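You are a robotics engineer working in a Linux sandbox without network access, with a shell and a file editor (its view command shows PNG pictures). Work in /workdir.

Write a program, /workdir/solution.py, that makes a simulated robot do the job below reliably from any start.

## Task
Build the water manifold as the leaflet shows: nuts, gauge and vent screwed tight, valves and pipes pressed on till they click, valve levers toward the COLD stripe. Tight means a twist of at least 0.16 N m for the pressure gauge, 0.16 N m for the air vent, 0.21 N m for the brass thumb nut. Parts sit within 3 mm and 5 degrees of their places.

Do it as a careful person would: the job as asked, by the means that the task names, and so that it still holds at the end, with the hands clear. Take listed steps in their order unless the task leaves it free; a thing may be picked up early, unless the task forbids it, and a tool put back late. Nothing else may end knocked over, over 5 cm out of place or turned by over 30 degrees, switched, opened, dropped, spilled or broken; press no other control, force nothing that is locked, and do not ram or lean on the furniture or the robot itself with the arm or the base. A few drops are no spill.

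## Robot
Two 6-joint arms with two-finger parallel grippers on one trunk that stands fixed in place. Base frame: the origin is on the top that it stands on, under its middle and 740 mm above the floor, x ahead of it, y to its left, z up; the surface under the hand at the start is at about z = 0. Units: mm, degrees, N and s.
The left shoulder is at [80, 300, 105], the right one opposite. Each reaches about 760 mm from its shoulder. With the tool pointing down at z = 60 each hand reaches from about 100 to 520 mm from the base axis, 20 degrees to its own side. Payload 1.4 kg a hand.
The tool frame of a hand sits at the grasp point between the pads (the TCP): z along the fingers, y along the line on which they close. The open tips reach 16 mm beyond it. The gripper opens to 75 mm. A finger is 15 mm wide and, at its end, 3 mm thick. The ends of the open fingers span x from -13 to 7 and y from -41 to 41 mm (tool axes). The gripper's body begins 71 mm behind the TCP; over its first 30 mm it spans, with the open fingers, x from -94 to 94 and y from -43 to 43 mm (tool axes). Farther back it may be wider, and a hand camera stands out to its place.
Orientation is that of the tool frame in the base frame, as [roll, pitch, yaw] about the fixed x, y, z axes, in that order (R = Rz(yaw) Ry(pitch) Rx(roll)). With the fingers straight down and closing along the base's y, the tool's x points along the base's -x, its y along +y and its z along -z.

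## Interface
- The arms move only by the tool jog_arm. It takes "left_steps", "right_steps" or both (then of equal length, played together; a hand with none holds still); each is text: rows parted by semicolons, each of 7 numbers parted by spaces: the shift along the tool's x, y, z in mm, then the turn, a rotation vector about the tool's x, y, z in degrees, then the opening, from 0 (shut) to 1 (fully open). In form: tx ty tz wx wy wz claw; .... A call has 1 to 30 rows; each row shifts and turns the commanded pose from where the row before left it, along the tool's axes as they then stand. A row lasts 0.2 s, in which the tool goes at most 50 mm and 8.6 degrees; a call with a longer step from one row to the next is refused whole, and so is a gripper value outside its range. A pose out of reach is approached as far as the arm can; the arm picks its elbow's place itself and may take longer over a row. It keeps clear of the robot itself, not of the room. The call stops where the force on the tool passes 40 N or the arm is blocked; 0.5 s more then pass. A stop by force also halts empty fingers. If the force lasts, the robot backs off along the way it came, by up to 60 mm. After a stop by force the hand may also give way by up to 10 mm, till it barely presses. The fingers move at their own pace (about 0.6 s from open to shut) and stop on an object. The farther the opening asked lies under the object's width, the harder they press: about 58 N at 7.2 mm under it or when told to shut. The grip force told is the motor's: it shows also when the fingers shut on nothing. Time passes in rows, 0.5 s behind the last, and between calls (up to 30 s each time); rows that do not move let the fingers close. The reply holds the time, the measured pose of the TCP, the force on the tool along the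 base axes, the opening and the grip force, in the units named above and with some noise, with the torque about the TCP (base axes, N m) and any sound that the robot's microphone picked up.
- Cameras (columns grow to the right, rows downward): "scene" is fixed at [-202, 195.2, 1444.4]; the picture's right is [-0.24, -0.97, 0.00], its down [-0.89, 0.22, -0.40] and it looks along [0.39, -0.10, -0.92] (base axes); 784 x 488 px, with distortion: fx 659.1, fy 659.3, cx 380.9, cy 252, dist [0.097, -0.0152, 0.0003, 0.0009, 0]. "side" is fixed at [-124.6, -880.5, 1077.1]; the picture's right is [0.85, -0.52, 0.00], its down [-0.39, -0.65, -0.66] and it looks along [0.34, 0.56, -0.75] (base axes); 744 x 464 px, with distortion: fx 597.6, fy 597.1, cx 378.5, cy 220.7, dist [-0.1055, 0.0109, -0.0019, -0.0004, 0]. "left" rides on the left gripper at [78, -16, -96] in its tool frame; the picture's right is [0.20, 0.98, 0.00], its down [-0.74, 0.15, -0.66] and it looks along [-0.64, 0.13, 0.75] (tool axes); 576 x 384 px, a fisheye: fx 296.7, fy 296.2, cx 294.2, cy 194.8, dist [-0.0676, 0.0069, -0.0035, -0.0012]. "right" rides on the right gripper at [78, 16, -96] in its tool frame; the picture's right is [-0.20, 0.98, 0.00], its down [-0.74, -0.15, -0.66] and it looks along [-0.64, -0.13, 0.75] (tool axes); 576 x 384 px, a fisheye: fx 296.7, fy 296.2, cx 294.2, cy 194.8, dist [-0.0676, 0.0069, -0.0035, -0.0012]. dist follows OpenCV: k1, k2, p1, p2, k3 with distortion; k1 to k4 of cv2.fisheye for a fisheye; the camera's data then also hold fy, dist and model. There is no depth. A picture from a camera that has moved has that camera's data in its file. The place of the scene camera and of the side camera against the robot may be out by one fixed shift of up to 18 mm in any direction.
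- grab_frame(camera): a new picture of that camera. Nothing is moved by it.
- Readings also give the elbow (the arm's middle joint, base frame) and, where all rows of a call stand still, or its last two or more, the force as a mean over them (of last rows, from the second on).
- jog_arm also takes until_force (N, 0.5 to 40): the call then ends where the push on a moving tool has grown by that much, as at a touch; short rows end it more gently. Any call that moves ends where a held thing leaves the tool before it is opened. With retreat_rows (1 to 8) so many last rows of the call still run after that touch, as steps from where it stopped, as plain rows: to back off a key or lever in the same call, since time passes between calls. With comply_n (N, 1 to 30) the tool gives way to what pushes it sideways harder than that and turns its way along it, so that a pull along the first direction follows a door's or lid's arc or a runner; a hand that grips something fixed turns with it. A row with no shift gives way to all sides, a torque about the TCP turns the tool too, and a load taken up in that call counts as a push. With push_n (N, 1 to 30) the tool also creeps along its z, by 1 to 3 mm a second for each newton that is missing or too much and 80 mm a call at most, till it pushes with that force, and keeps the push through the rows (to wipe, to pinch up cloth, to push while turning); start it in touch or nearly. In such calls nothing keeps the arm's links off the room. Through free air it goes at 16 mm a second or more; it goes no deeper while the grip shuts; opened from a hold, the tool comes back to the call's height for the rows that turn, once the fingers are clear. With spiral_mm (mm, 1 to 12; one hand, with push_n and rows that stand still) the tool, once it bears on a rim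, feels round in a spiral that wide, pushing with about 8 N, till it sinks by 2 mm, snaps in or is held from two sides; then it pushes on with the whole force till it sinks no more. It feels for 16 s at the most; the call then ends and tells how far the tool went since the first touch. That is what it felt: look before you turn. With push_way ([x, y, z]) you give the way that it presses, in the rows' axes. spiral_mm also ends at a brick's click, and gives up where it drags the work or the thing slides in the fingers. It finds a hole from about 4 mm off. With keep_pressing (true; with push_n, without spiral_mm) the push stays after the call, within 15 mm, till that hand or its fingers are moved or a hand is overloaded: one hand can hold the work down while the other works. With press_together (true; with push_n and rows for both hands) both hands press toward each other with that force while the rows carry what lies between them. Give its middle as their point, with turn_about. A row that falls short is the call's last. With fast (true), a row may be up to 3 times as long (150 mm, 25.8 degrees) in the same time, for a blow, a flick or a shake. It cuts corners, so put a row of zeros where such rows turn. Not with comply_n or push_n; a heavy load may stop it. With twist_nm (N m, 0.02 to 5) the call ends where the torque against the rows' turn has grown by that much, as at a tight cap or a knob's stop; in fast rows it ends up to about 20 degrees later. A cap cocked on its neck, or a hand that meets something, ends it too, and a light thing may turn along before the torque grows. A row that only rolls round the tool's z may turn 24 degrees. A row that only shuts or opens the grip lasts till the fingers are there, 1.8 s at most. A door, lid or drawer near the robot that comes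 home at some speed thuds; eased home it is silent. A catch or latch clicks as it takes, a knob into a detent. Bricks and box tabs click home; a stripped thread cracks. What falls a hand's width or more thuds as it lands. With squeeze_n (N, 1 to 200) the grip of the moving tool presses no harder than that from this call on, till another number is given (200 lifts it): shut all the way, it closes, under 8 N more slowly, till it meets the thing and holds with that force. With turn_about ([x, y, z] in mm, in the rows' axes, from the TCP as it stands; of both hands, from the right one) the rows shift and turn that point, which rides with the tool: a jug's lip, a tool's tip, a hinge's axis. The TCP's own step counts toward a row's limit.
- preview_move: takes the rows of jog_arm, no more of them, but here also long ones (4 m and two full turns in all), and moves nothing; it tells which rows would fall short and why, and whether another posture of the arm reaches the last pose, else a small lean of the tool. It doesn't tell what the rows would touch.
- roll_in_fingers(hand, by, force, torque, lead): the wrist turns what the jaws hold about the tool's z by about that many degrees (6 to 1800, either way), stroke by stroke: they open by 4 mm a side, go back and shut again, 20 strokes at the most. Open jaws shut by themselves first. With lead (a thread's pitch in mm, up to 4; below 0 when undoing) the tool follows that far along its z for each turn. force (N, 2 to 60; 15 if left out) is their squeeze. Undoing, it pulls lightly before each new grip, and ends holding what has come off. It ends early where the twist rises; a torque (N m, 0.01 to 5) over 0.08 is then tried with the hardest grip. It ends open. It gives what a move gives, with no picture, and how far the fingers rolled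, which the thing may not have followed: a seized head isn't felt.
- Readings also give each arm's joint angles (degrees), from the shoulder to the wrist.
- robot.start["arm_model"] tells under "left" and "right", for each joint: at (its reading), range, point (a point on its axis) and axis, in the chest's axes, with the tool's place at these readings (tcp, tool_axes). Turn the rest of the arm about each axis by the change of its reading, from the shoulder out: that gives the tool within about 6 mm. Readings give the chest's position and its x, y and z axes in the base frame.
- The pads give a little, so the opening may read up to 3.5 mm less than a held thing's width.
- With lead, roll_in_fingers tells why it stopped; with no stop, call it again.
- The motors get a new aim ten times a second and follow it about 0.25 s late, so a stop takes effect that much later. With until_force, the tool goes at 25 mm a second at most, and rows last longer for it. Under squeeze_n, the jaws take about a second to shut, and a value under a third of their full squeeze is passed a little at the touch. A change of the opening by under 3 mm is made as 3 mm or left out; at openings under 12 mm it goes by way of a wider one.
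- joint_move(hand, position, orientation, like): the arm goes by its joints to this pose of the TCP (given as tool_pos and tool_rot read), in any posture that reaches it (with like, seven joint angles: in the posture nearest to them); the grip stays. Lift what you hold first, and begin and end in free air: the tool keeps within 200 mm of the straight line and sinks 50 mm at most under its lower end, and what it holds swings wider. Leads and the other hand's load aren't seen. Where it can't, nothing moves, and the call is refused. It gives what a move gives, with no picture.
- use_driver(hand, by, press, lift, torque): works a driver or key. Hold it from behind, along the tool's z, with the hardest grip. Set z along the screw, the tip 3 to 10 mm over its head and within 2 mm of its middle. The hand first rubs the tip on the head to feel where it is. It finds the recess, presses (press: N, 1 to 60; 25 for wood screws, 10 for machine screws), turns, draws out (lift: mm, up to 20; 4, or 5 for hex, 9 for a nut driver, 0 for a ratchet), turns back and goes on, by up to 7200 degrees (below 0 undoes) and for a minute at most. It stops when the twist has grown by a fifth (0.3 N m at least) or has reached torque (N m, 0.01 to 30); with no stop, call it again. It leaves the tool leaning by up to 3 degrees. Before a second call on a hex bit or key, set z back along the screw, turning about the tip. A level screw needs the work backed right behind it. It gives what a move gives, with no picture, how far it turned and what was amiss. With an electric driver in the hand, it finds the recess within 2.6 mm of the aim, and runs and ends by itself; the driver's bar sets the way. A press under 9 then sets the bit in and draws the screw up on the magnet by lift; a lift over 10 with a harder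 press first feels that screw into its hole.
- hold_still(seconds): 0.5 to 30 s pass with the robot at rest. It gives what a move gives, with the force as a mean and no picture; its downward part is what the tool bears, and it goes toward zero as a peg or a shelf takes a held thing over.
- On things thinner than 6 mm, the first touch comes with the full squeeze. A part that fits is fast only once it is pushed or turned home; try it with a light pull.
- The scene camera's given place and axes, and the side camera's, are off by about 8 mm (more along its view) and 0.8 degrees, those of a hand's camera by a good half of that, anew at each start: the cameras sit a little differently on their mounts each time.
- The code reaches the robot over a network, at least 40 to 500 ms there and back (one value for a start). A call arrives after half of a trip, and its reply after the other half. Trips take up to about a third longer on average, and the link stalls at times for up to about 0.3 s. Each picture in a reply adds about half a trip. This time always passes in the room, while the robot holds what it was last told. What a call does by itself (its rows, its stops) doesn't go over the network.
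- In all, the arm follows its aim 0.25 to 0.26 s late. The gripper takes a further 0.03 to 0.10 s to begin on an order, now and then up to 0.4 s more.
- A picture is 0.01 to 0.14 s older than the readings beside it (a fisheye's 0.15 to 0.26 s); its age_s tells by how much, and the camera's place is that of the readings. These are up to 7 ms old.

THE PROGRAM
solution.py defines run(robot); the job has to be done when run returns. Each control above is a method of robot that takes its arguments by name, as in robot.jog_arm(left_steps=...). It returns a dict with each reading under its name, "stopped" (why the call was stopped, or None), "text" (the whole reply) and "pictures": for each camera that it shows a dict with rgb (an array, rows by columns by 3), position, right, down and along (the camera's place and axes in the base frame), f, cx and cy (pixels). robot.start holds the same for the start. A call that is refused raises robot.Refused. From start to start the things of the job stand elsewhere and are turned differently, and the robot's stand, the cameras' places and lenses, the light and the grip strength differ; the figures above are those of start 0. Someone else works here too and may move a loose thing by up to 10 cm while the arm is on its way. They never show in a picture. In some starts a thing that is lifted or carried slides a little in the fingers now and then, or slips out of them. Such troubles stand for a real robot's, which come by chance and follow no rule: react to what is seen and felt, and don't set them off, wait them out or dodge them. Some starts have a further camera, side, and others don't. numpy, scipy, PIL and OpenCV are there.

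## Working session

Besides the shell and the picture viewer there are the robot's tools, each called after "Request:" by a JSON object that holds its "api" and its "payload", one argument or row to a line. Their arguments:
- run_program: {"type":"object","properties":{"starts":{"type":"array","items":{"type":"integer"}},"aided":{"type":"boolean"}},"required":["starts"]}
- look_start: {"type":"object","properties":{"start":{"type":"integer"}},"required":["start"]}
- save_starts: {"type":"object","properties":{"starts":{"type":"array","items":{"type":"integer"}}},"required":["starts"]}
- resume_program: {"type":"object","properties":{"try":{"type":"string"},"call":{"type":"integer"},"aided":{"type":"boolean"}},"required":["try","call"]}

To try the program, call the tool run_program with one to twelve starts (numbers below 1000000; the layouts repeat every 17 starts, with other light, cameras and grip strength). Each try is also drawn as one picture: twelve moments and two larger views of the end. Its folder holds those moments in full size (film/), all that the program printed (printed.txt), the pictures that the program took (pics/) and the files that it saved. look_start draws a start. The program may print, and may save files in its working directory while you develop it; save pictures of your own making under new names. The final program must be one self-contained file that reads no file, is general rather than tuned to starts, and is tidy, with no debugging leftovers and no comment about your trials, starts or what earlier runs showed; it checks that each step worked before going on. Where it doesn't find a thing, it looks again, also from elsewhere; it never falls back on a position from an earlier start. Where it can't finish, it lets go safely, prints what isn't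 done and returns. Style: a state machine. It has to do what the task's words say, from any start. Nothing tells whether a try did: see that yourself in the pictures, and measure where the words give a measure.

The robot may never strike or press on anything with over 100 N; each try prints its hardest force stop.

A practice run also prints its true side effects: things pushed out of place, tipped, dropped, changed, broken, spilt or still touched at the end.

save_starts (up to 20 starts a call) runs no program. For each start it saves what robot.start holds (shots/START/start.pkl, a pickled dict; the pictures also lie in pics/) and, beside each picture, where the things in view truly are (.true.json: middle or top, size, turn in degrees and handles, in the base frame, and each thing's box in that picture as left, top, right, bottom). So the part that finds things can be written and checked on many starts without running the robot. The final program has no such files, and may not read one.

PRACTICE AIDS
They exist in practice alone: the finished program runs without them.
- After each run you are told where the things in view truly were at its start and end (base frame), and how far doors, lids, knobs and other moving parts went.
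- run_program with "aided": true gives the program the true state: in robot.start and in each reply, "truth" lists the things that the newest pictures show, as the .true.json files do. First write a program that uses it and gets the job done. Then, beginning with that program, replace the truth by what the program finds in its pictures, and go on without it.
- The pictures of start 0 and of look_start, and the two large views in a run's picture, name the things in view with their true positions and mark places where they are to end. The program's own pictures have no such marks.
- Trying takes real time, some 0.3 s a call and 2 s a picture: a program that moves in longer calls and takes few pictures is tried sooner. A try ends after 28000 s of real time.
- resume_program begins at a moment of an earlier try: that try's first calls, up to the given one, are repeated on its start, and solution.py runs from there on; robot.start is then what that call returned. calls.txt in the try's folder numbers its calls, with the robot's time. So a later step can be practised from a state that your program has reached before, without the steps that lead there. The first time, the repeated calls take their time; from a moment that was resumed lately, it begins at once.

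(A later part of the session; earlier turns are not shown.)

```bash
cd /workdir && cat old/09_planning.py old/10_skills.py old/lab.py exp/e2.py
```

```text
# -------------------------------------------------------------------- choosing grips and stops

NEVER = 1e6
LIFT, GRIP_SLACK = 32.0, 3.0
WIDE_GAP, NARROW_GAP = 20.0, 10.0


def approach(tool):
    """The way up from a grip that keeps the part between the fingers."""
    closing = tool[..., :3, 1]
    return unit(UP - closing * closing[..., 2:])


def lifted(tool, by):
    return shift(*np.moveaxis(approach(tool) * by, -1, 0)) @ tool


def opening_for(width, room):
    return min(round(width + room), int(FULL_OPENING))


def pose_costs(terrain, tools, widths, lift=LIFT):
    """How awkward it is to open and shut the fingers at each of many tool poses."""
    shape, tools = tools.shape[:-2], tools.reshape(-1, 4, 4)
    widths, costs = np.broadcast_to(widths, shape).ravel(), np.full(len(tools), NEVER)
    index = np.flatnonzero(tools[:, 2, 2] < -0.4)
    q = terrain.arm.solve(tools[index])
    index, q = index[margin(q) > 2.5], q[margin(q) > 2.5]
    room = np.minimum(margin(q), margin(terrain.arm.solve(lifted(tools[index], lift))))
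    for width in np.unique(widths):
        chosen = np.flatnonzero((room > 2.5) & (widths[index] == width))
        chosen = chosen[terrain.admits(q[chosen], opening_for(width, NARROW_GAP), TIGHT)]
        tool, posture = tools[index[chosen]], q[chosen]
        costs[index[chosen]] = (8 * ~terrain.admits(posture, opening_for(width, WIDE_GAP), TIGHT)
                                + 4 * ~terrain.admits(posture, opening_for(width, WIDE_GAP), NEAR)
                                + 6 * np.exp(-room[chosen] / 5) + 5 * np.exp((14 - posture[:, 2]) / 20)
                                + angle_between(tool[:, :3, 2], -UP) / 12 + 12 * np.abs(tool[:, 2, 1]))
    return costs.reshape(shape)


def grip_costs(terrain, kind, poses, lift=LIFT, wanted=slice(None)):
    """For each pose of a part, each of its symmetries and each grip: how awkward that grip is there."""
    costs = np.full((len(poses), len(kind.symmetries), len(kind.grips)), NEVER)
    tools = poses[:, None, None] @ kind.symmetries[:, None] @ kind.grips[wanted]
    costs[..., wanted] = pose_costs(terrain, tools, kind.widths[wanted], lift) + kind.grip_costs[wanted] / 2
    return costs


def stop_poses(bench, part, heights):
    """Poses on the bare table, well clear of everything, in which a part may be set down."""
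    kind = part.kind
    free = (heights[::CHART_STEP, ::CHART_STEP] < 1) & bench.bare()
    room = cv2.distanceTransform(np.pad(free, 1).astype(np.uint8), cv2.DIST_L2, 5)[1:-1, 1:-1] * CHART_STEP * CELL
    reach = np.minimum(*(norm(CHART[..., :2] - shoulder(side)[:2]) for side in SIDE.values()))
    merit = np.minimum(room, 110) - 0.1 * norm(CHART - bench.plate[:3, 3]) - 0.05 * norm(CHART - part.centre)
    merit[(room < 45) | (reach < 170) | (reach > 480) | (CHART[..., 0] < 90)] = -np.inf
    places = []
    while len(places) < 22 and merit.max() > -np.inf:
        places.append(CHART[np.unravel_index(merit.argmax(), merit.shape)])
        merit[norm(CHART - places[-1]) < 65] = -np.inf
    rests = [kind.rests[0] @ turn("z", yaw) for yaw in range(0, 1 if kind.round else 360, 30)]
    if kind.stops_lying:
        rests += [turn("z", yaw) @ kind.rests[1] for yaw in range(0, 360, 30)]
    poses = np.array([shift(*place) @ rest for place in places for rest in rests]).reshape(-1, 4, 4)
    return poses[(room[tuple(i // CHART_STEP for i in cells(apply(poses, kind.hull)[..., :2]))] > 28).all(1)]


class Route:
    """The cheapest chain of grips, and of stops on the table between them, from a part to its seat."""

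    STOP_COST = 14.0

    def __init__(self, bench, hands, part, step):
        self.bench, self.hands, self.part, self.step = bench, hands, part, step
        self.heights = bench.heights(without=part)
        self.terrains = {hand: Terrain(self.heights, hand.arm) for hand in hands}
        self.seat = bench.plate @ step.seat
        self.finish = {hand: self.seat_costs(hand, part.kind.grips, part.kind.widths).min(0)
                       + part.kind.grip_costs / 2 for hand in hands}
        self.onward, self.stops, self.stop_values = dict(self.finish), None, None

    def seat_costs(self, hand, holds, widths):
        tools = self.seat @ self.part.kind.symmetries[:, None] @ holds
        costs = pose_costs(self.terrains[hand], tools, widths, self.step.entry + 10)
        if self.step.joint == "screw":
            costs = np.max([np.roll(costs, k, 0) for k in range(4)], 0)
            costs += 2 * angle_between(tools[..., :3, 2], -UP)
        if self.step.joint == "press":
            costs += 2 * np.maximum(angle_between(tools[..., :3, 2], -UP) - 15, 0)
        return costs

    def add_stops(self):
        kind = self.part.kind
        self.stops = stop_poses(self.bench, self.part, self.heights)
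        costs = {hand: grip_costs(self.terrains[hand], kind, self.stops).min(1) for hand in self.hands}
        for _ in range(3):
            self.stop_values = self.STOP_COST + np.min(
                [(costs[hand] + self.onward[hand]).min(1) for hand in self.hands], 0)
            self.onward = {hand: np.minimum(self.finish[hand], (costs[hand] + self.stop_values[:, None]).min(
                0, initial=NEVER)) for hand in self.hands}

    def pick(self, hands, lift):
        """The hand, the symmetry and the grip to take the part with, or None."""
        here = {hand: grip_costs(self.terrains[hand], self.part.kind, self.part.pose[None], lift)[0]
                for hand in hands}
        while True:
            totals = np.array([here[hand] + self.onward[hand] for hand in hands])
            if self.stops is not None or totals.min() < 26:
                break
            self.add_stops()
        k, symmetry, grip = np.unravel_index(totals.argmin(), totals.shape)
        return (hands[k], symmetry, grip) if totals.min() < NEVER else None

    def put(self, hand, grasp, width):
        """The pose to take the held part to, and whether that is its seat; None if there is none."""
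        symmetries, hold = self.part.kind.symmetries, inv(grasp) @ shift(z=-GRIP_SLACK)
        direct = self.seat_costs(hand, hold[None], width)[:, 0]
        if direct.min() > 22 and self.stops is None:
            self.add_stops()
        if self.stops is not None and len(self.stops):
            poses = self.stops[:, None] @ symmetries
            costs = pose_costs(self.terrains[hand], poses @ hold, width) + self.stop_values[:, None]
            if costs.min() < min(direct.min(), NEVER):
                return poses[np.unravel_index(costs.argmin(), costs.shape)], False
        return (self.seat @ symmetries[direct.argmin()], True) if direct.min() < NEVER else None


# ------------------------------------------------------------------- moving, looking, gripping

LOOK_NOISE = np.diag([0.8, 0.8, 0.8, 0.4, 0.4, 0.4]) ** 2


def blurred(information, noise=LOOK_NOISE):
    """Information that has been passed through a further uncertainty."""
    return information @ np.linalg.inv(np.eye(6) + noise @ information)


def merged(*estimates):
    """The pose and the information that several pairs of pose and information come to."""
    base = estimates[0][0]
    total = sum(information for _, information in estimates)
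    pull = sum(information @ untwist(inv(base) @ T) for T, information in estimates)
    return base @ twist(np.linalg.solve(total + 1e-3 * np.eye(6), pull)), total


@dataclass
class Hold:
    """A part between the fingers, with its pose in the tool's frame."""
    part: Part
    grasp: np.ndarray
    width: float


class Crew:
    """Both hands at the bench. Only one works at a time, while the other waits high up."""

    def __init__(self, robot):
        self.robot, self.bench = robot, Bench()
        self.hands = [Hand(robot, name) for name in SIDE]
        self.holds = dict.fromkeys(self.hands)
        self.calibration = None

    def terrain(self, hand):
        hold = self.holds[hand]
        return Terrain(self.bench.heights(without=hold and hold.part), hand.arm)

    def go(self, hand, q, terrain=None):
        for other in self.hands:
            if other is not hand and q is not PARKED:
                self.park(other)
        terrain, hold, opening = terrain or self.terrain(hand), self.holds[hand], round(hand.width)
        load = hold and apply(hold.grasp, hold.part.kind.hull)
        path = find_path(terrain, hand.q, q, opening, load)
        if path is None:
            raise Setback(f"the {hand.name} arm has no free way")
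        hand.follow(path, lambda postures: terrain.admits(postures, opening, ROOMY, load))

    def rise(self):
        """Takes both hands up and back before anything is known of the table."""
        for hand in self.hands:
            hand.follow([hand.q, raised(hand.q, 35), PARKED], lambda postures: True)

    def park(self, hand):
        if np.abs(hand.q - PARKED).max() > 8:
            self.go(hand, PARKED)

    def go_above(self, hand, tool, height):
        """Goes to just short of a pose that is to be reached with a run-up."""
        q = hand.joints_for(lifted(tool, height), -1.0) - DOWNWARD * FRICTION_LEAD * RUN_UP[0]
        self.go(hand, np.clip(q, LIMITS[:, 0] + 1.5, LIMITS[:, 1] - 1.5))

    def viewpoint(self, hand, target, distances, steepness=15.0, bearing=None, then=None):
        """A posture from which the hand's camera sees a point, or None."""
        terrain = self.terrain(hand)
        for distance in distances:
            q, steep = viewpoints(hand.arm, target, distance)
            ok = terrain.admits(q, int(FULL_OPENING), WIDE) & (margin(q) > 4) & (steep < 62)
            if ok.any():
                q, cost = q[ok], 8 * np.abs(steep[ok] - steepness) + 0.1 * travel_cost(q[ok], hand.q)
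                if bearing is not None:
                    eyes = (hand.arm.frames(q)[-1] @ hand.mount)[:, :3, 3]
                    cost += 4 * np.abs(wrap(heading(target - eyes) - bearing))
                if then is not None:
                    cost += 0.25 * travel_cost(q, then)
                return q[cost.argmin()]
        return None

    def observe(self, hand, part):
        """Looks at a loose part from here. Tells how far off it was expected, or None if it is not seen."""
        view, kind = hand.look(), part.kind
        others = self.bench.bodies(without=part)
        evidence = Evidence(view, view.mask(others, 1) & ~view.mask([part.body]))
        seen = examine(evidence, kind, part.pose, others, least=0.3)
        if not seen.clear:
            found = [s for s in recognise(evidence, [kind], others, part.centre, 130 + kind.radius) if s.clear]
            if not found:
                return None
            seen = min(found, key=lambda s: norm(apply(s.fit.pose, kind.middle) - part.centre))
        before, pose = part.centre, seen.fit.pose
        estimates = [(pose, blurred(seen.fit.information) + belief(pose, 30, 15))]
        change = untwist(inv(part.pose) @ pose)
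        if norm(change[:3]) < 7 and norm(change[3:]) < 14:
            estimates.append((part.pose, part.information))
        pose, part.information = merged(*estimates)
        rest, level = kind.resting(pose)
        if level:
            symmetry = kind.symmetries[np.argmax([np.trace(inv(pose) @ rest @ S) for S in kind.symmetries])]
            rest = rest @ symmetry
            pose = merged((pose, part.information), (rest, belief(rest, (1e3, 1e3, 1.5), (0.3, 0.3, 1e3))))[0]
        part.pose = pose
        return norm(part.centre - before)

    def take(self, hand, part, grip, lift):
        """From just above a part, goes down, shuts the fingers on it and lifts it."""
        kind = part.kind
        tool = part.pose @ kind.grips[grip]
        hand.settle(lifted(tool, LIFT - 8), 1.8, 2)
        if hand.glide(tool):
            raise Setback(f"the fingers met something on their way to the {kind.name}")
        off = untwist(inv(hand.tool) @ tool) * [1, 0, 1, 0, 1, 0]
        hand.set_opening(0)
        self.holds[hand] = Hold(part, twist(off) @ inv(kind.grips[grip]), kind.widths[grip])
        hand.carry(kind.weight, apply(self.holds[hand].grasp, kind.middle))
        if hand.glide(lifted(hand.tool, lift), 12):
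            raise Setback(f"the {kind.name} does not come up")

    def feel(self, hand, view):
        """Finds the held part in a picture, and tells how well it was seen."""
        hold, tool = self.holds[hand], hand.tool
        expected, others = tool @ hold.grasp, self.bench.bodies(without=hold.part)
        grip_point = shift(*(tool[:3, 3] - expected[:3, 3]) @ expected[:3, :3])
        lever = np.eye(6)
        lever[:3, 3:] = np.radians(np.cross(np.eye(3), grip_point[:3, 3]).T)
        prior = lever.T @ belief(expected, (2.0, 0.6, 2.0), (1.5, 2.0, 1.5), tool) @ lever
        found = fit(view, hold.part.kind.solids, expected, prior, others, (12, 7, 4, 2, 2))
        hold.grasp = inv(tool) @ found.pose
        return found

    def release(self, hand, room, lift=LIFT):
        hold = self.holds[hand]
        hold.part.pose, hold.part.information = hand.tool @ hold.grasp, np.zeros((6, 6))
        hand.relax()
        hand.set_opening(opening_for(hold.width, room))
        self.holds[hand] = None
        hand.carry(0.0, np.zeros(3))
        hand.glide(lifted(hand.tool, lift), 10)

    def sight_plate(self, view):
        """The plate's pose as this picture has it."""
        solids = [solid.placed(T) for solids, T in self.bench.assembly() for solid in solids]
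        plate = self.bench.plate
        return fit(view, solids, plate, belief(plate, (3, 3, 1.5), (0.3, 0.3, 0.8)), reaches=(10, 6, 3, 2))


import pickle, time, os, re, traceback
np.set_printoptions(precision=2,suppress=True,linewidth=170)
LOG=[]; TRACE=[]; TRUTH=[None]
def say(*a): print(f'[{TRACE[-1]["t"] if TRACE else 0:.0f}]',*a,file=open('say.txt','a'))
def remark(r): return [l for l in (r.get('text') or '').split('\n') if l and not l.startswith(('left_','right_','chest','time_s')) and 'joints allow' not in l]
_note=Hand.note
def note(s,reply):
    _note(s,reply); TRACE.append(dict(hand=s.name,aim=s.aim,q=s.q,tool=s.tool,r={k[len(s.name)+1:]:v for k,v in reply.items() if k.startswith(s.name)},t=reply.get('time_s'),text=reply.get('text'),stopped=reply.get('stopped')))
Hand.note=note
TAG=['']
def picture(s):
    g=s.robot.grab_frame(camera=s.name); p=g['pictures'][s.name]; TRUTH[0]=g.get('truth') or TRUTH[0]
    LOG.append(dict(tag=TAG[0],hand=s.name,pic=p,q=s.q,slack=s.slack,width=s.width,truth=TRUTH[0],tool=s.tool,mount=s.mount,tone=s.tone,t=TRACE[-1]['t'] if TRACE else 0,bodies=[])); return p
Hand.picture=picture
_fit=fit
def fit(view,solids,T,*a,**k):
    f=_fit(view,solids,T,*a,**k)
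    if LOG and view.rgb is LOG[-1]['pic']['rgb']: LOG[-1]['bodies'].append((next((k.name for k in KINDS if k.solids is solids),'assembly'),f.pose,f.score,f.count))
    return f
KINDS=[PLATE,RACK,CLAMP,NUT,GAUGE,VENT,*BARS.values(),*VALVES.values(),*PIPES.values()]
def dump(): pickle.dump(LOG,open('log.pkl','wb')); pickle.dump(TRACE,open('trace.pkl','wb'))
def startno():
    m=re.search(r'start(\d+)',os.getcwd()); return int(m.group(1)) if m else int(os.environ.get('START',0))
def tpose(t,z=0): return shift(*t['centre'][:2],z)@turn('z',t['yaw'])
def from_truth(B,truth):
    for t in truth:
        n=t['name']; c=RED if 'red' in n.split() else BLUE
        if 'backplate' in n: B.plate=tpose(t)
        elif 'pipe' in n:
            B.rack=tpose(t)@shift(55,-24)
            B.loose+=[Part(PIPES[c],B.rack@shift(*p,8)) for c,p in RACK_HOLES]
        elif 'manifold bar' in n: B.loose.append(Part(BARS[c],tpose(t)@shift(-9.2)))
        elif 'clamp' in n: B.loose.append(Part(CLAMP,tpose(t,t['centre'][2]-6)))
        elif 'nut' in n: B.loose.append(Part(NUT,tpose(t)))
        elif 'gauge' in n: B.loose.append(Part(GAUGE,tpose(t)))
        elif 'vent' in n: B.loose.append(Part(VENT,tpose(t)@turn('z',90)@VENT.rests[1]))
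        elif 'valve' in n: B.loose.append(Part(VALVES[c],tpose(t)@shift(-6)@turn('z',90)@VALVES[c].rests[1]))
def scene(C):
    p=C.robot.grab_frame(camera='scene')['pictures']['scene']; LOG.append(dict(tag='scene',pic=p,bodies=[])); return View(p,given_pose(p),wood_tone([p['rgb']]))
def calibrate(C,h):
    shots=[]; B=C.bench; TAG[0]='plate'; centre=B.plate[:3,3]
    for hd in (-90,-30,30,90,150):
        q=C.viewpoint(h,centre,(260,340,450),25,heading(centre-shoulder(h.side))+hd)
        if q is None: continue
        C.go(h,q); h.pause(); shots.append((h.picture(),h.q,h.slack))
    ok=h.find_mount([x[0] for x in shots]); sc=[]
    for p,q,sl in shots:
        v=h.view_of(p,q,sl); ev=Evidence(v); T=C.calibration.plate
        poses=T@turn('z',np.arange(-8,9,2.)); offs=grid(*[np.arange(-48,49,4.)]*2); votes=ev.weigh(PLATE,poses,offs,300)[0]; i,j=np.unravel_index(votes.argmax(),votes.shape)
        T=shift(*(v.on_level(v.project(T[:3,3])+offs[j],0)-T[:3,3]))@poses[i]
        f=fit(v,PLATE.solids,T,belief(T,30,6),reaches=(25,14,8,5,3,2,2))
        sc.append(round(f.score,2) if f.score>.68 and C.calibration.update(h,q,sl,v,f) else -round(f.score,2))
    B.plate=C.calibration.plate; say(h.name,ok,sc,C.calibration.state[24:])
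LEAF={0:(555,-135,295,720),1:(570,-145,290,720),5:(560,-55,380,760),13:(545,-215,215,650)}
def begin(robot,hands=(0,1)):
    C=Crew(robot); TRUTH[0]=robot.start['truth']; from_truth(C.bench,TRUTH[0]); C.calibration=Calibration(C.hands,C.bench.plate)
    C.rise()
    X=CHART; B=C.bench; B.seen+=1; B.wood+=1; yl=LEAF.get(startno()%17,(540,-160,240,900)); B.wood[((X[...,0]>yl[0])&(X[...,1]>yl[1])&(X[...,1]<yl[2]))|(X[...,0]>780)|(X[...,1]>yl[3])]=0
    for k in hands: calibrate(C,C.hands[k])
    return C
def survey(C,h,n):
    B=C.bench; rng=np.random.default_rng(0); TAG[0]='survey'
    pts=CHART[::5,::5].reshape(-1,3); pts=pts[(pts[:,0]>0)&(norm(pts-shoulder(h.side))<760)&(pts[:,1]*h.side>-100)&(pts[:,0]<760)]
    need=np.ones(len(pts)); v=h.view_of(robot_pic(C,h),h.q,0); v.cover=[(gripper_solids(75),h.arm.tool(h.q))]; free=Evidence(v).open
    Q=rng.uniform([-110,-40,30,0,30,-115],[110,50,140,86,150,115],(4000,6))
    for k in range(n):
        ter=Terrain(np.maximum(B.heights(),130),h.arm); q=Q[ter.admits(Q,75,ROOMY)]; cam=h.arm.frames(q)[-1]@h.mount
        X=apply(inv(cam),pts); uv=v.pixel(X).round().astype(int); ins=v.inside(uv,15); vis=ins&free[uv[...,1].clip(0,383),uv[...,0].clip(0,575)]
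        d=norm(X); good=vis*np.clip((cam[:,2,3][:,None]/d-.45)/.3,0,1)*np.clip((650-d)/250,0,1)
        i=(good@need-0.004*travel_cost(q,h.q)).argmax(); need*=1-.85*good[i]
        C.go(h,q[i],ter); B.chart(h.look())
def robot_pic(C,h): return C.robot.start['pictures'][h.name]
def force(h): return np.array(h.reading('wrist_force'))
def fetch(C,step,part=None):
    B=C.bench; part=part or min((p for p in B.loose if p.kind is step.kind),key=lambda p:norm(p.centre-B.plate[:3,3])); kind=part.kind
    lift=44 if 'pipe' in kind.name else LIFT
    t0=time.process_time(); near=sorted(C.hands,key=lambda h:norm(part.centre-shoulder(h.side)))[0]
    if not getattr(part,'fresh',0):
        TAG[0]='look '+kind.name; C.go(near,C.viewpoint(near,part.centre,(190,240,300,380))); d=C.observe(near,part); say(kind.name,'look',d)
    part.pose=kind.resting(part.pose)[0]; R=Route(B,C.hands,part,step); pk=R.pick(C.hands,lift)
    if pk is None: raise Setback('no grip')
    h,s,g=pk; part.pose=part.pose@kind.symmetries[s]; part.information*=0; tool=part.pose@kind.grips[g]
    say(kind.name,h.name,'grip',g,'tilt',angle_between(tool[:3,2],-UP).round(),'cpu',round(time.process_time()-t0,1))
    q=h.arm.solve(tool[None]); room=WIDE_GAP if R.terrains[h].admits(q,opening_for(kind.widths[g],WIDE_GAP),TIGHT)[0] else NARROW_GAP
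    h.opening=FULL_OPENING; C.go_above(h,tool,LIFT); TAG[0]='hover '+kind.name; d=C.observe(h,part)
    h.opening=opening_for(kind.widths[g],room); C.take(h,part,g,lift)
    g0=C.holds[h].grasp; TAG[0]='held '+kind.name; f=C.feel(h,h.look())
    say(' hover',d and round(d,1),'width',h.width,'F',force(h),'held',round(f.score,2),f.count,'grasp change',untwist(C.holds[h].grasp@inv(g0)).round(1))
    return h,R
def park_part(C,h,pose):
    hold=C.holds[h]; tool=pose@inv(hold.grasp); C.go_above(h,tool,20); h.settle(lifted(tool,8),3,1); r=h.glide(lifted(tool,-1.5),4)
    say(' down',r,untwist(inv(pose)@h.tool@hold.grasp).round(1),'tilt',angle_between(tool[:3,2],-UP).round(),force(h)); C.release(h,WIDE_GAP+6); hold.part.pose=pose; hold.part.fresh=1
def offer(C,h,step,pose,gapz=3,off=(0,0)):
    hold=C.holds[h]; B=C.bench; seat=inv(B.plate)@pose; tool=pose@inv(hold.grasp)
    C.go_above(h,tool,step.entry+8); TAG[0]='offer '+step.kind.name; v=h.look(); g0=hold.grasp; f=C.feel(h,v); v.cover.append((step.kind.solids,f.pose)); p=C.sight_plate(v)
    pose=p.pose@shift(*off)@seat; tool=pose@inv(hold.grasp); miss=h.settle(shift(z=step.entry+gapz)@tool)
    say(' offer held',round(f.score,2),untwist(hold.grasp@inv(g0)).round(1),'plate',round(p.score,2),untwist(inv(B.plate)@p.pose).round(1),'miss',miss.round(1),'droop',h.droop,'tilt',angle_between(tool[:3,2],-UP).round())
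    return pose
def where(C,h,pose): return untwist(inv(pose)@h.tool@C.holds[h].grasp).round(1)
def seated(C,h,step,room=NARROW_GAP+4):
    part=C.holds[h].part; C.release(h,room); C.bench.loose.remove(part); step.done=True; TAG[0]='after '+step.kind.name; h.look()
    c=apply(C.bench.plate@step.seat,step.kind.middle); P=tpose([t for t in TRUTH[0] if 'backplate' in t['name']][0]); t=min((t for t in TRUTH[0] if step.kind.name.split()[-1] in t['name']),key=lambda t:norm(c-t['centre']))
    say(' truth',t['name'],apply(inv(P),t['centre']).round(1),t['yaw'],t['tilt'],t['foot_top_z'])
def bring(C,step):
    part=None
    for _ in range(4):
        h,R=fetch(C,step,part); hold=C.holds[h]; part=hold.part; put=R.put(h,hold.grasp,hold.width)
        if put is None: raise Setback('nowhere to put')
        if put[1]: return h,put[0]
        park_part(C,h,put[0])
def lay(C,step):
    h,pose=bring(C,step); pose=offer(C,h,step,pose); r=h.glide(shift(z=-2)@pose@inv(C.holds[h].grasp),5); say(' laid',r,where(C,h,pose),force(h)); seated(C,h,step)
def raw(h,rows='0 0 0 0 0 0',n=1,**k):
    r=h.robot.jog_arm(**{h.name+'_steps':'; '.join([f'{rows} {h.opening/75:.3f}']*n)},**k); h.note(r); return r

def foot(C,h,pose): return apply(inv(pose)@h.tool@C.holds[h].grasp,np.zeros(3)).round(1)
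def peck(C,h,step,pose,off,depth=8):
    g=inv(C.holds[h].grasp); T=shift(*off)@pose@g
    h.settle(shift(z=step.entry+3)@T,1.2,2); a=apply(shift(*-pose[:3,3])@h.tool@inv(g),np.zeros(3))
    h.glide(shift(z=step.entry-depth)@T,3); b=apply(shift(*-pose[:3,3])@h.tool@inv(g),np.zeros(3))
    return a.round(1),b.round(1)
def back(C,h,step,pose): h.glide(shift(z=step.entry+7)@pose@inv(C.holds[h].grasp),6)
def pecks(C,h,step,pose,offs,depth=8):
    for off in offs:
        a,b=peck(C,h,step,pose,off,depth); say('  peck',off,a,b,'in' if b[2]<step.entry-3 else '--',remark(h.reply)); back(C,h,step,pose)
def wiggle(C,h,push,top,turns=3):
    p=apply(C.holds[h].grasp,np.zeros(3)); k=np.arange(1,turns*10+1); a=np.radians(k*36); r=top*np.sqrt(k/k[-1])
    F=np.c_[r*np.cos(a),r*np.sin(a),np.full(len(k),-push)]; F[-1,:2]=0
    h.exert(F,p)
def wiggles(C,h,step,pose,offs):
    for off,push,top in offs:
        a,b=peck(C,h,step,pose,off,2); wiggle(C,h,push,top); c=apply(shift(*-pose[:3,3])@h.tool@C.holds[h].grasp,np.zeros(3)).round(1)
        say('  wiggle',off,push,top,a,b,c,remark(h.reply)); back(C,h,step,pose)
def enter(C,h,step,pose,depth=8):
    for off in [(0,0),*ring(1.8,0,6)[:,:2].round(1),*ring(3.4,0,10)[:,:2].round(1)]:
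        a,b=peck(C,h,step,pose,off,depth); say('  try',off,a,b,remark(h.reply))
        if b[2]<step.entry-3: return shift(*b[:2])@pose
        back(C,h,step,pose)
    raise Setback('does not enter')
CROSS=[(0,0),(1.5,0),(3,0),(-1.5,0),(-3,0),(0,1.5),(0,3),(0,-1.5),(0,-3)]
WIG=[((4,0),3,3),((0,4),3,3),((-4,0),2,3),((0,-4),2,2)]
def lay2(C,step,test=False):
    h,pose=bring(C,step); pose=offer(C,h,step,pose)
    if test: TAG[0]='gap'; h.look(); pecks(C,h,step,pose,CROSS); wiggles(C,h,step,pose,WIG)
    pose=enter(C,h,step,pose); h.glide(shift(z=-2)@pose@inv(C.holds[h].grasp),5); say(' laid',where(C,h,pose),force(h)); seated(C,h,step)
def press(C,step,test=False,flip=None):
    h,pose=bring(C,step); pose=offer(C,h,step,pose); p=apply(C.holds[h].grasp,step.kind.middle*UP)
    if test: TAG[0]='gap'; h.look(); pecks(C,h,step,pose,CROSS); wiggles(C,h,step,pose,WIG[:2])
    pose=enter(C,h,step,pose); h.glide(shift(z=2)@pose@inv(C.holds[h].grasp),4); say(' down',where(C,h,pose),force(h),remark(h.reply)); f0=0
    for f in (4,8,12,17,22,28,34):
        r=h.exert(-UP*np.linspace(f0,f,4)[1:,None],p); f0=f; say('  press',f,where(C,h,pose),force(h),h.wrench(p).round(1)[:3],remark(h.reply))
        if r or 'snap' in h.reply['text'] or 'click' in h.reply['text']: break
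    h.exert(UP*np.linspace(-f0,5,5)[1:,None],p); say('  pull',where(C,h,pose),remark(h.reply)); seated(C,h,step)
def arcs(C,h,pose):
    "tool poses round the axis, clockwise, longest feasible run"
    g=inv(C.holds[h].grasp); ang=np.arange(0,-720,-5.); T=shift(z=4)@turned(pose,ang)@pose@g; q=h.arm.solve(T); ok=C.terrain(h).admits(q,opening_for(C.holds[h].width,10),TIGHT)&(margin(q)>4)&(margin(h.arm.solve(shift(z=20)@T))>2.5)
    ok[1:]&=np.abs(np.diff(q[:,5]))<30; best=(0,0)
    for i in range(72):
        n=np.argmin(np.r_[ok[i:],False])
        if n>best[1]: best=(i,n)
    return ang[best[0]],5*(best[1]-1)
def turned(pose,ang): return shift(*pose[:3,3])@turn('z',ang)@shift(*-pose[:3,3])
def twirl(h,tools,force,p,**k):
    q=np.array([h.joints_for(T,0.) for T in tools]); way=np.sign(np.gradient(q,axis=0)); st=np.array([h.strain_for(x,force,p) for x in q]); h.strain=st[-1]
    r=h.steer((q+way*FRICTION_LEAD+st+h.droop)[1:],**k); return r,way[-1]
def tru(C,h,step):
    TAG[0]='turning'; h.look(); c=apply(C.bench.plate@step.seat,step.kind.middle); t=min((t for t in TRUTH[0] if step.kind.name.split()[-1] in t['name']),key=lambda t:norm(c-t['centre'])); return t['foot_top_z'],t['yaw'],t['tilt']
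def screw(C,step,own=True,strip=False,test=False):
    h,pose=bring(C,step); a0,span=arcs(C,h,pose); pose=turned(pose,a0)@pose; span=min(span,200); say(' arc',a0,span)
    pose=offer(C,h,step,pose); hold=C.holds[h]; g=inv(hold.grasp); p=apply(hold.grasp,step.kind.middle); TAG[0]='gap'; h.look()
    if test: pecks(C,h,step,pose,CROSS,6)
    a,b=peck(C,h,step,pose,(0,0),3); say('  down',a,b,tru(C,h,step))
    if not own:
        for k in range(5):
            r=C.robot.roll_in_fingers(hand=h.name,by=1080,lead=1.5,torque=step.torque*1.4); h.note(r); say(' roll',where(C,h,pose)[:3],h.width,remark(r),tru(C,h,step))
            if 'stopped' in ' '.join(remark(r)): break
        T=h.read_pose(); raw(h,'0 0 -15 0 0 0',3); T=h.read_pose(); r=C.robot.joint_move(hand=h.name,position=list(T[:3,3]),orientation=list(Rotation.from_matrix(T[:3,:3]).as_euler('xyz',degrees=True))); h.note(r); h.aim=T
        say(' jm',untwist(inv(T)@h.read_pose()).round(1),remark(r)); C.holds[h]=None; C.bench.loose.remove(hold.part); step.done=True; h.carry(0,np.zeros(3)); return
    z=b[2]; tight=0
    for k in range(16):
        out=[]
        for a in range(0,int(span)-39,40):
            ang=-np.arange(a,a+41,8.); r,way=twirl(h,shift(z=z)@turned(pose,ang)@pose@g,-UP*3,p,**({'squeeze_n':15} if k and not tight else {}))
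            w=h.wrench(p,way); x=where(C,h,turned(pose,ang[-1])@pose); out.append((float(foot(C,h,pose)[2]*np.sign(pose[2,2])),round(float(-w[5]),2),float(x[5]),*remark(h.reply))); z=min(z,(h.tool@hold.grasp)[2,3]-pose[2,3]+1)
            if -w[5]>.45 and not strip or 'crack' in h.reply['text']: tight=9; break
        if out[-1][1]>.2: tight+=1
        h.relax(); xy=apply(shift(*-pose[:3,3])@h.tool@hold.grasp,np.zeros(3)).round(1); h.set_opening(opening_for(hold.width,12)); say('  stroke',k,out,xy,tru(C,h,step))
        if tight>(2 if strip else 1): break
        z=xy[2]; twirl(h,shift(z=z+1)@turned(pose,np.linspace(ang[-1],0,26))@pose@g,np.zeros(3),p); h.settle(shift(z=z)@pose@g,1.5,1); h.set_opening(0,squeeze_n=200 if tight else 15)
    h.play([h.aim],squeeze_n=200); seated(C,h,step)
def run(robot):
    n=startno()
    try:
        C=begin(robot); S=C.bench.steps
        for st in S[:2]: lay2(C,st)
        if n==0: jobs=[(lay2,2,1),(screw,4,1,0,1),(screw,7,1,1),(screw,6,0)]
        if n==5: jobs=[(lay2,2,1),(screw,4,0),(screw,7,1,0,1)]
        if n==13: jobs=[(press,8,1),(press,14,1),(press,11),(press,17),(press,9),(press,15)]
        if n==1: jobs=[(screw,7,0),(press,11,1),(press,17,1),(press,8),(press,14)]
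        for f,i,*a in jobs:
            try: f(C,S[i],*a)
            except Setback as e:
                say('SETBACK',e)
                if any(C.holds.values()): break
        for h in C.hands: C.park(h)
    except Exception: print(traceback.format_exc()[-500:])
    finally: dump()
```

```bash
cd /workdir && cat tools/tr.py tools/fake.py tools/ed.py tools/t14.py; ls runs runs/012* | head -80
```

```text
import pickle,glob,sys,numpy as np,cv2
from S import *
np.set_printoptions(precision=2,suppress=True,linewidth=190)
def load(n,f='trace'): return pickle.load(open(glob.glob(f'/workdir/runs/{n}')[0]+f'/{f}.pkl','rb'))
def extra(e): return [l for l in (e['text'] or '').split('\n') if l and not l.startswith(('left_','right_','chest','time_s')) and 'joints allow' not in l]
def save(name,rgb): cv2.imwrite(f'/workdir/v/{name}.png',np.ascontiguousarray(rgb[...,::-1]))
def sheet(name,ims,cols=2,s=1.0,labels=None):
    ims=[cv2.resize(i,None,fx=s,fy=s,interpolation=cv2.INTER_CUBIC if s>1 else cv2.INTER_AREA) for i in ims]
    H=max(i.shape[0] for i in ims); W=max(i.shape[1] for i in ims); out=np.zeros((-(-len(ims)//cols)*H,cols*W,3),np.uint8)
    for k,i in enumerate(ims):
        y,x=k//cols*H,k%cols*W; out[y:y+i.shape[0],x:x+i.shape[1]]=i
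        if labels is not None:
            for c,w in(((0,0,0),3),((255,255,0),1)): cv2.putText(out,str(labels[k]),(x+3,y+14),0,.45,c,w)
    save(name,out)
def gam(im): return (255*(im/255.)**.75).astype(np.uint8)
def over(v,bodies,s=2,crop=None,others=()):
    im=cv2.resize(gam(v.rgb),None,fx=s,fy=s,interpolation=cv2.INTER_CUBIC)
    for solids,T in bodies:
        o=trace(v,solids,T,others,2.)
        for p in v.project(apply(T,o.points)):
            x,y=((p+.5)*s-.5).round().astype(int); im[max(y-(s>2),0):y+1,max(x-(s>2),0):x+1]=(0,255,0)
    return im if crop is None else im[max(0,int(crop[1]*s)):int(crop[3]*s),max(0,int(crop[0]*s)):int(crop[2]*s)]
import json
def truth(n): return json.load(open(f'/workdir/shots/{n%17}/pics/000_scene.true.json'))['things']
def start(n): return pickle.load(open(f'/workdir/shots/{n}/start.pkl','rb'))
PAL=np.array([[150,110,60],[190,190,190],[20,20,20],[255,0,0],[0,60,255],[255,220,0],[255,120,0]],np.float32)
def clsimg(v): return (v.chances/255.@PAL).clip(0,255).astype(np.uint8)
def ortho(v,im,z=0,step=1):
    P=map_places()[::step,::step]; uv=v.project(np.dstack([P,np.full(P.shape[:2],z)])); o=sample(im,uv); o[~v.inside(uv,0)]=0
    return o[::-1,::-1]
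def vw(e,dz=0):
    tool=shift(z=dz)@e['tool']; v=View(e['pic'],tool@e['mount'],e['tone']); v.cover=[(gripper_solids(round(e['width'])),tool)]; return v
def desc(s):
    T=s.fit.pose; return f"{s.kind.name} {apply(T,s.kind.middle).round(1).tolist()} tilt {angle_between(T[:3,2],UP):.0f} sh {s.share:.2f} fit {s.fit.score:.2f}"
"kinematic stand-in for the robot, to catch plain bugs before a real try"
import pickle,numpy as np,json,sys,importlib.util,os,time
os.environ['START']=sys.argv[1]
spec=importlib.util.spec_from_file_location('sol','/workdir/solution.py'); S=importlib.util.module_from_spec(spec); sys.modules['sol']=S; spec.loader.exec_module(S)
class R:
    class Refused(Exception): pass
    def __init__(s,n):
        s.start=pickle.load(open(f'/workdir/shots/{n}/start.pkl','rb')); s.start['truth']=json.load(open(f'/workdir/shots/{n}/pics/000_scene.true.json'))['things']; s.r=dict(s.start); s.t=0; s.T={}
        for h in S.SIDE:
            T=S.shift(*s.r[h+'_tool_pos']); T[:3,:3]=S.Rotation.from_euler('xyz',s.r[h+'_tool_rot'],degrees=True).as_matrix(); s.T[h]=T
    def jog_arm(s,**k):
        for h in S.SIDE:
            if h+'_steps' in k:
                for row in k[h+'_steps'].split(';'):
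                    x=np.array(row.split(),float); m=3 if k.get('fast') else 1; assert S.norm(x[:3])<=50*m and S.norm(x[3:6])<=8.6*m,x
                    s.T[h]=s.T[h]@S.twist(x[:6]); s.t+=.2
                s.r[h+'_tool_pos']=list(s.T[h][:3,3]); s.r[h+'_tool_rot']=list(S.Rotation.from_matrix(s.T[h][:3,:3]).as_euler('xyz',degrees=True)); s.r[h+'_grip_width']=max(x[6]*75,25)
        s.t+=.7; return dict(s.r,stopped=None,time_s=s.t,text='')
    def hold_still(s,seconds): s.t+=seconds+.2; return dict(s.r,stopped=None,time_s=s.t,text='')
    def roll_in_fingers(s,**k): return dict(s.r,stopped='x',time_s=s.t,text='')
    def joint_move(s,**k): return dict(s.r,stopped=None,time_s=s.t,text='')
    def grab_frame(s,camera): return dict(pictures=s.start['pictures'])
if len(sys.argv)>2:
    S.fit=lambda view,solids,T,*a,**k:S.Fit(T,np.zeros((6,6)),0.,0); S.recognise=lambda *a,**k:[]; S.Bench.walls=lambda s:((S.map_places()[...,0]>560)&(np.abs(S.map_places()[...,1])<200)).astype(np.float32)*2000
os.chdir('/tmp'); r=R(int(sys.argv[1])%17); t=time.time(); S.run(r); print('robot s',r.t,'cpu',time.time()-t)
def sub(p,a,b,n=1):
    import glob
    p=glob.glob('/workdir/src/'+p+'*')[0] if not p.startswith('/') else p; s=open(p).read(); assert a in s,(p,a); open(p,'w').write(s.replace(a,b) if n==0 else s.replace(a,b,n))
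def cut(p,a,b,new):
    import glob
    p=glob.glob('/workdir/src/'+p+'*')[0] if not p.startswith('/') else p; s=open(p).read(); i=s.index(a); j=s.index(b,i) if b else len(s); open(p,'w').write(s[:i]+new+s[j:])
"perception benchmark on stored surveys"
from tr import *
import time,sys
def tpose(t,z=0): return shift(*t['centre'][:2],z)@turn('z',t['yaw'])
NM={'red bar':'red banded','blue bar':'blue banded','clamp':'clamp','nut':'nut','gauge':'gauge','vent':'vent','red valve':'red shut','blue valve':'blue shut','red pipe':'red pipe'}
def score(B,tr):
    left=[t for t in tr if 'backplate' not in t['name']]; out=[]
    for p in sorted(B.loose,key=lambda p:-p.quality):
        c=[t for t in left if NM.get(p.kind.name,'?') in t['name'] and norm(p.centre-t['centre'])<22]
        if c: left.remove(c[0]); out.append(f"{p.kind.name[:6]}:{norm(p.centre-c[0]['centre']):.0f}/{p.quality:.2f}")
        elif not p.hole: print('   FALSE',p.kind.name,p.centre.round(),round(p.quality,2))
    print('   ',' '.join(out)); print('   missing',[(t['name'][:10],t['centre'][:2]) for t in left])
if __name__=='__main__':
  for n in map(int,sys.argv[1:]):
    L=load(f'010_start{n}','log'); B=Bench(); tr=truth(n); B.plate=tpose(tr[0]); ts=[]; ims=[]
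    for e in L:
        if e['tag']!='survey': continue
        v=vw(e); t0=time.time(); seen=B.absorb(v,520); ts.append(round(time.time()-t0,1)); ims.append(over(v,[p.body for p in seen],1))
    print(n,ts); score(B,tr); sheet('a',ims,3)
runs:
002_start0
003_start0
004_start0
005_start17
005_start18
005_start19
005_start20
005_start21
005_start22
005_start23
005_start24
005_start25
005_start26
005_start27
005_start28
006_start15
007_start17
007_start19
007_start32
007_start33
008_start0
008_start12
008_start15
009_start0
009_start12
010_start0
010_start1
010_start10
010_start11
010_start13
010_start14
010_start3
010_start36
010_start5
010_start7
010_start8
010_start9
011_start0
011_start1
011_start13
012_start0
012_start1
012_start13
012_start5

runs/012_start0:
calls.txt
film
film.png
log.pkl
pics
printed.txt
say.txt
solution.py
trace.pkl

runs/012_start1:
calls.txt
film
film.png
log.pkl
pics
printed.txt
say.txt
solution.py
trace.pkl

runs/012_start13:
calls.txt
film
film.png
log.pkl
pics
printed.txt
say.txt
solution.py
trace.pkl

runs/012_start5:
```

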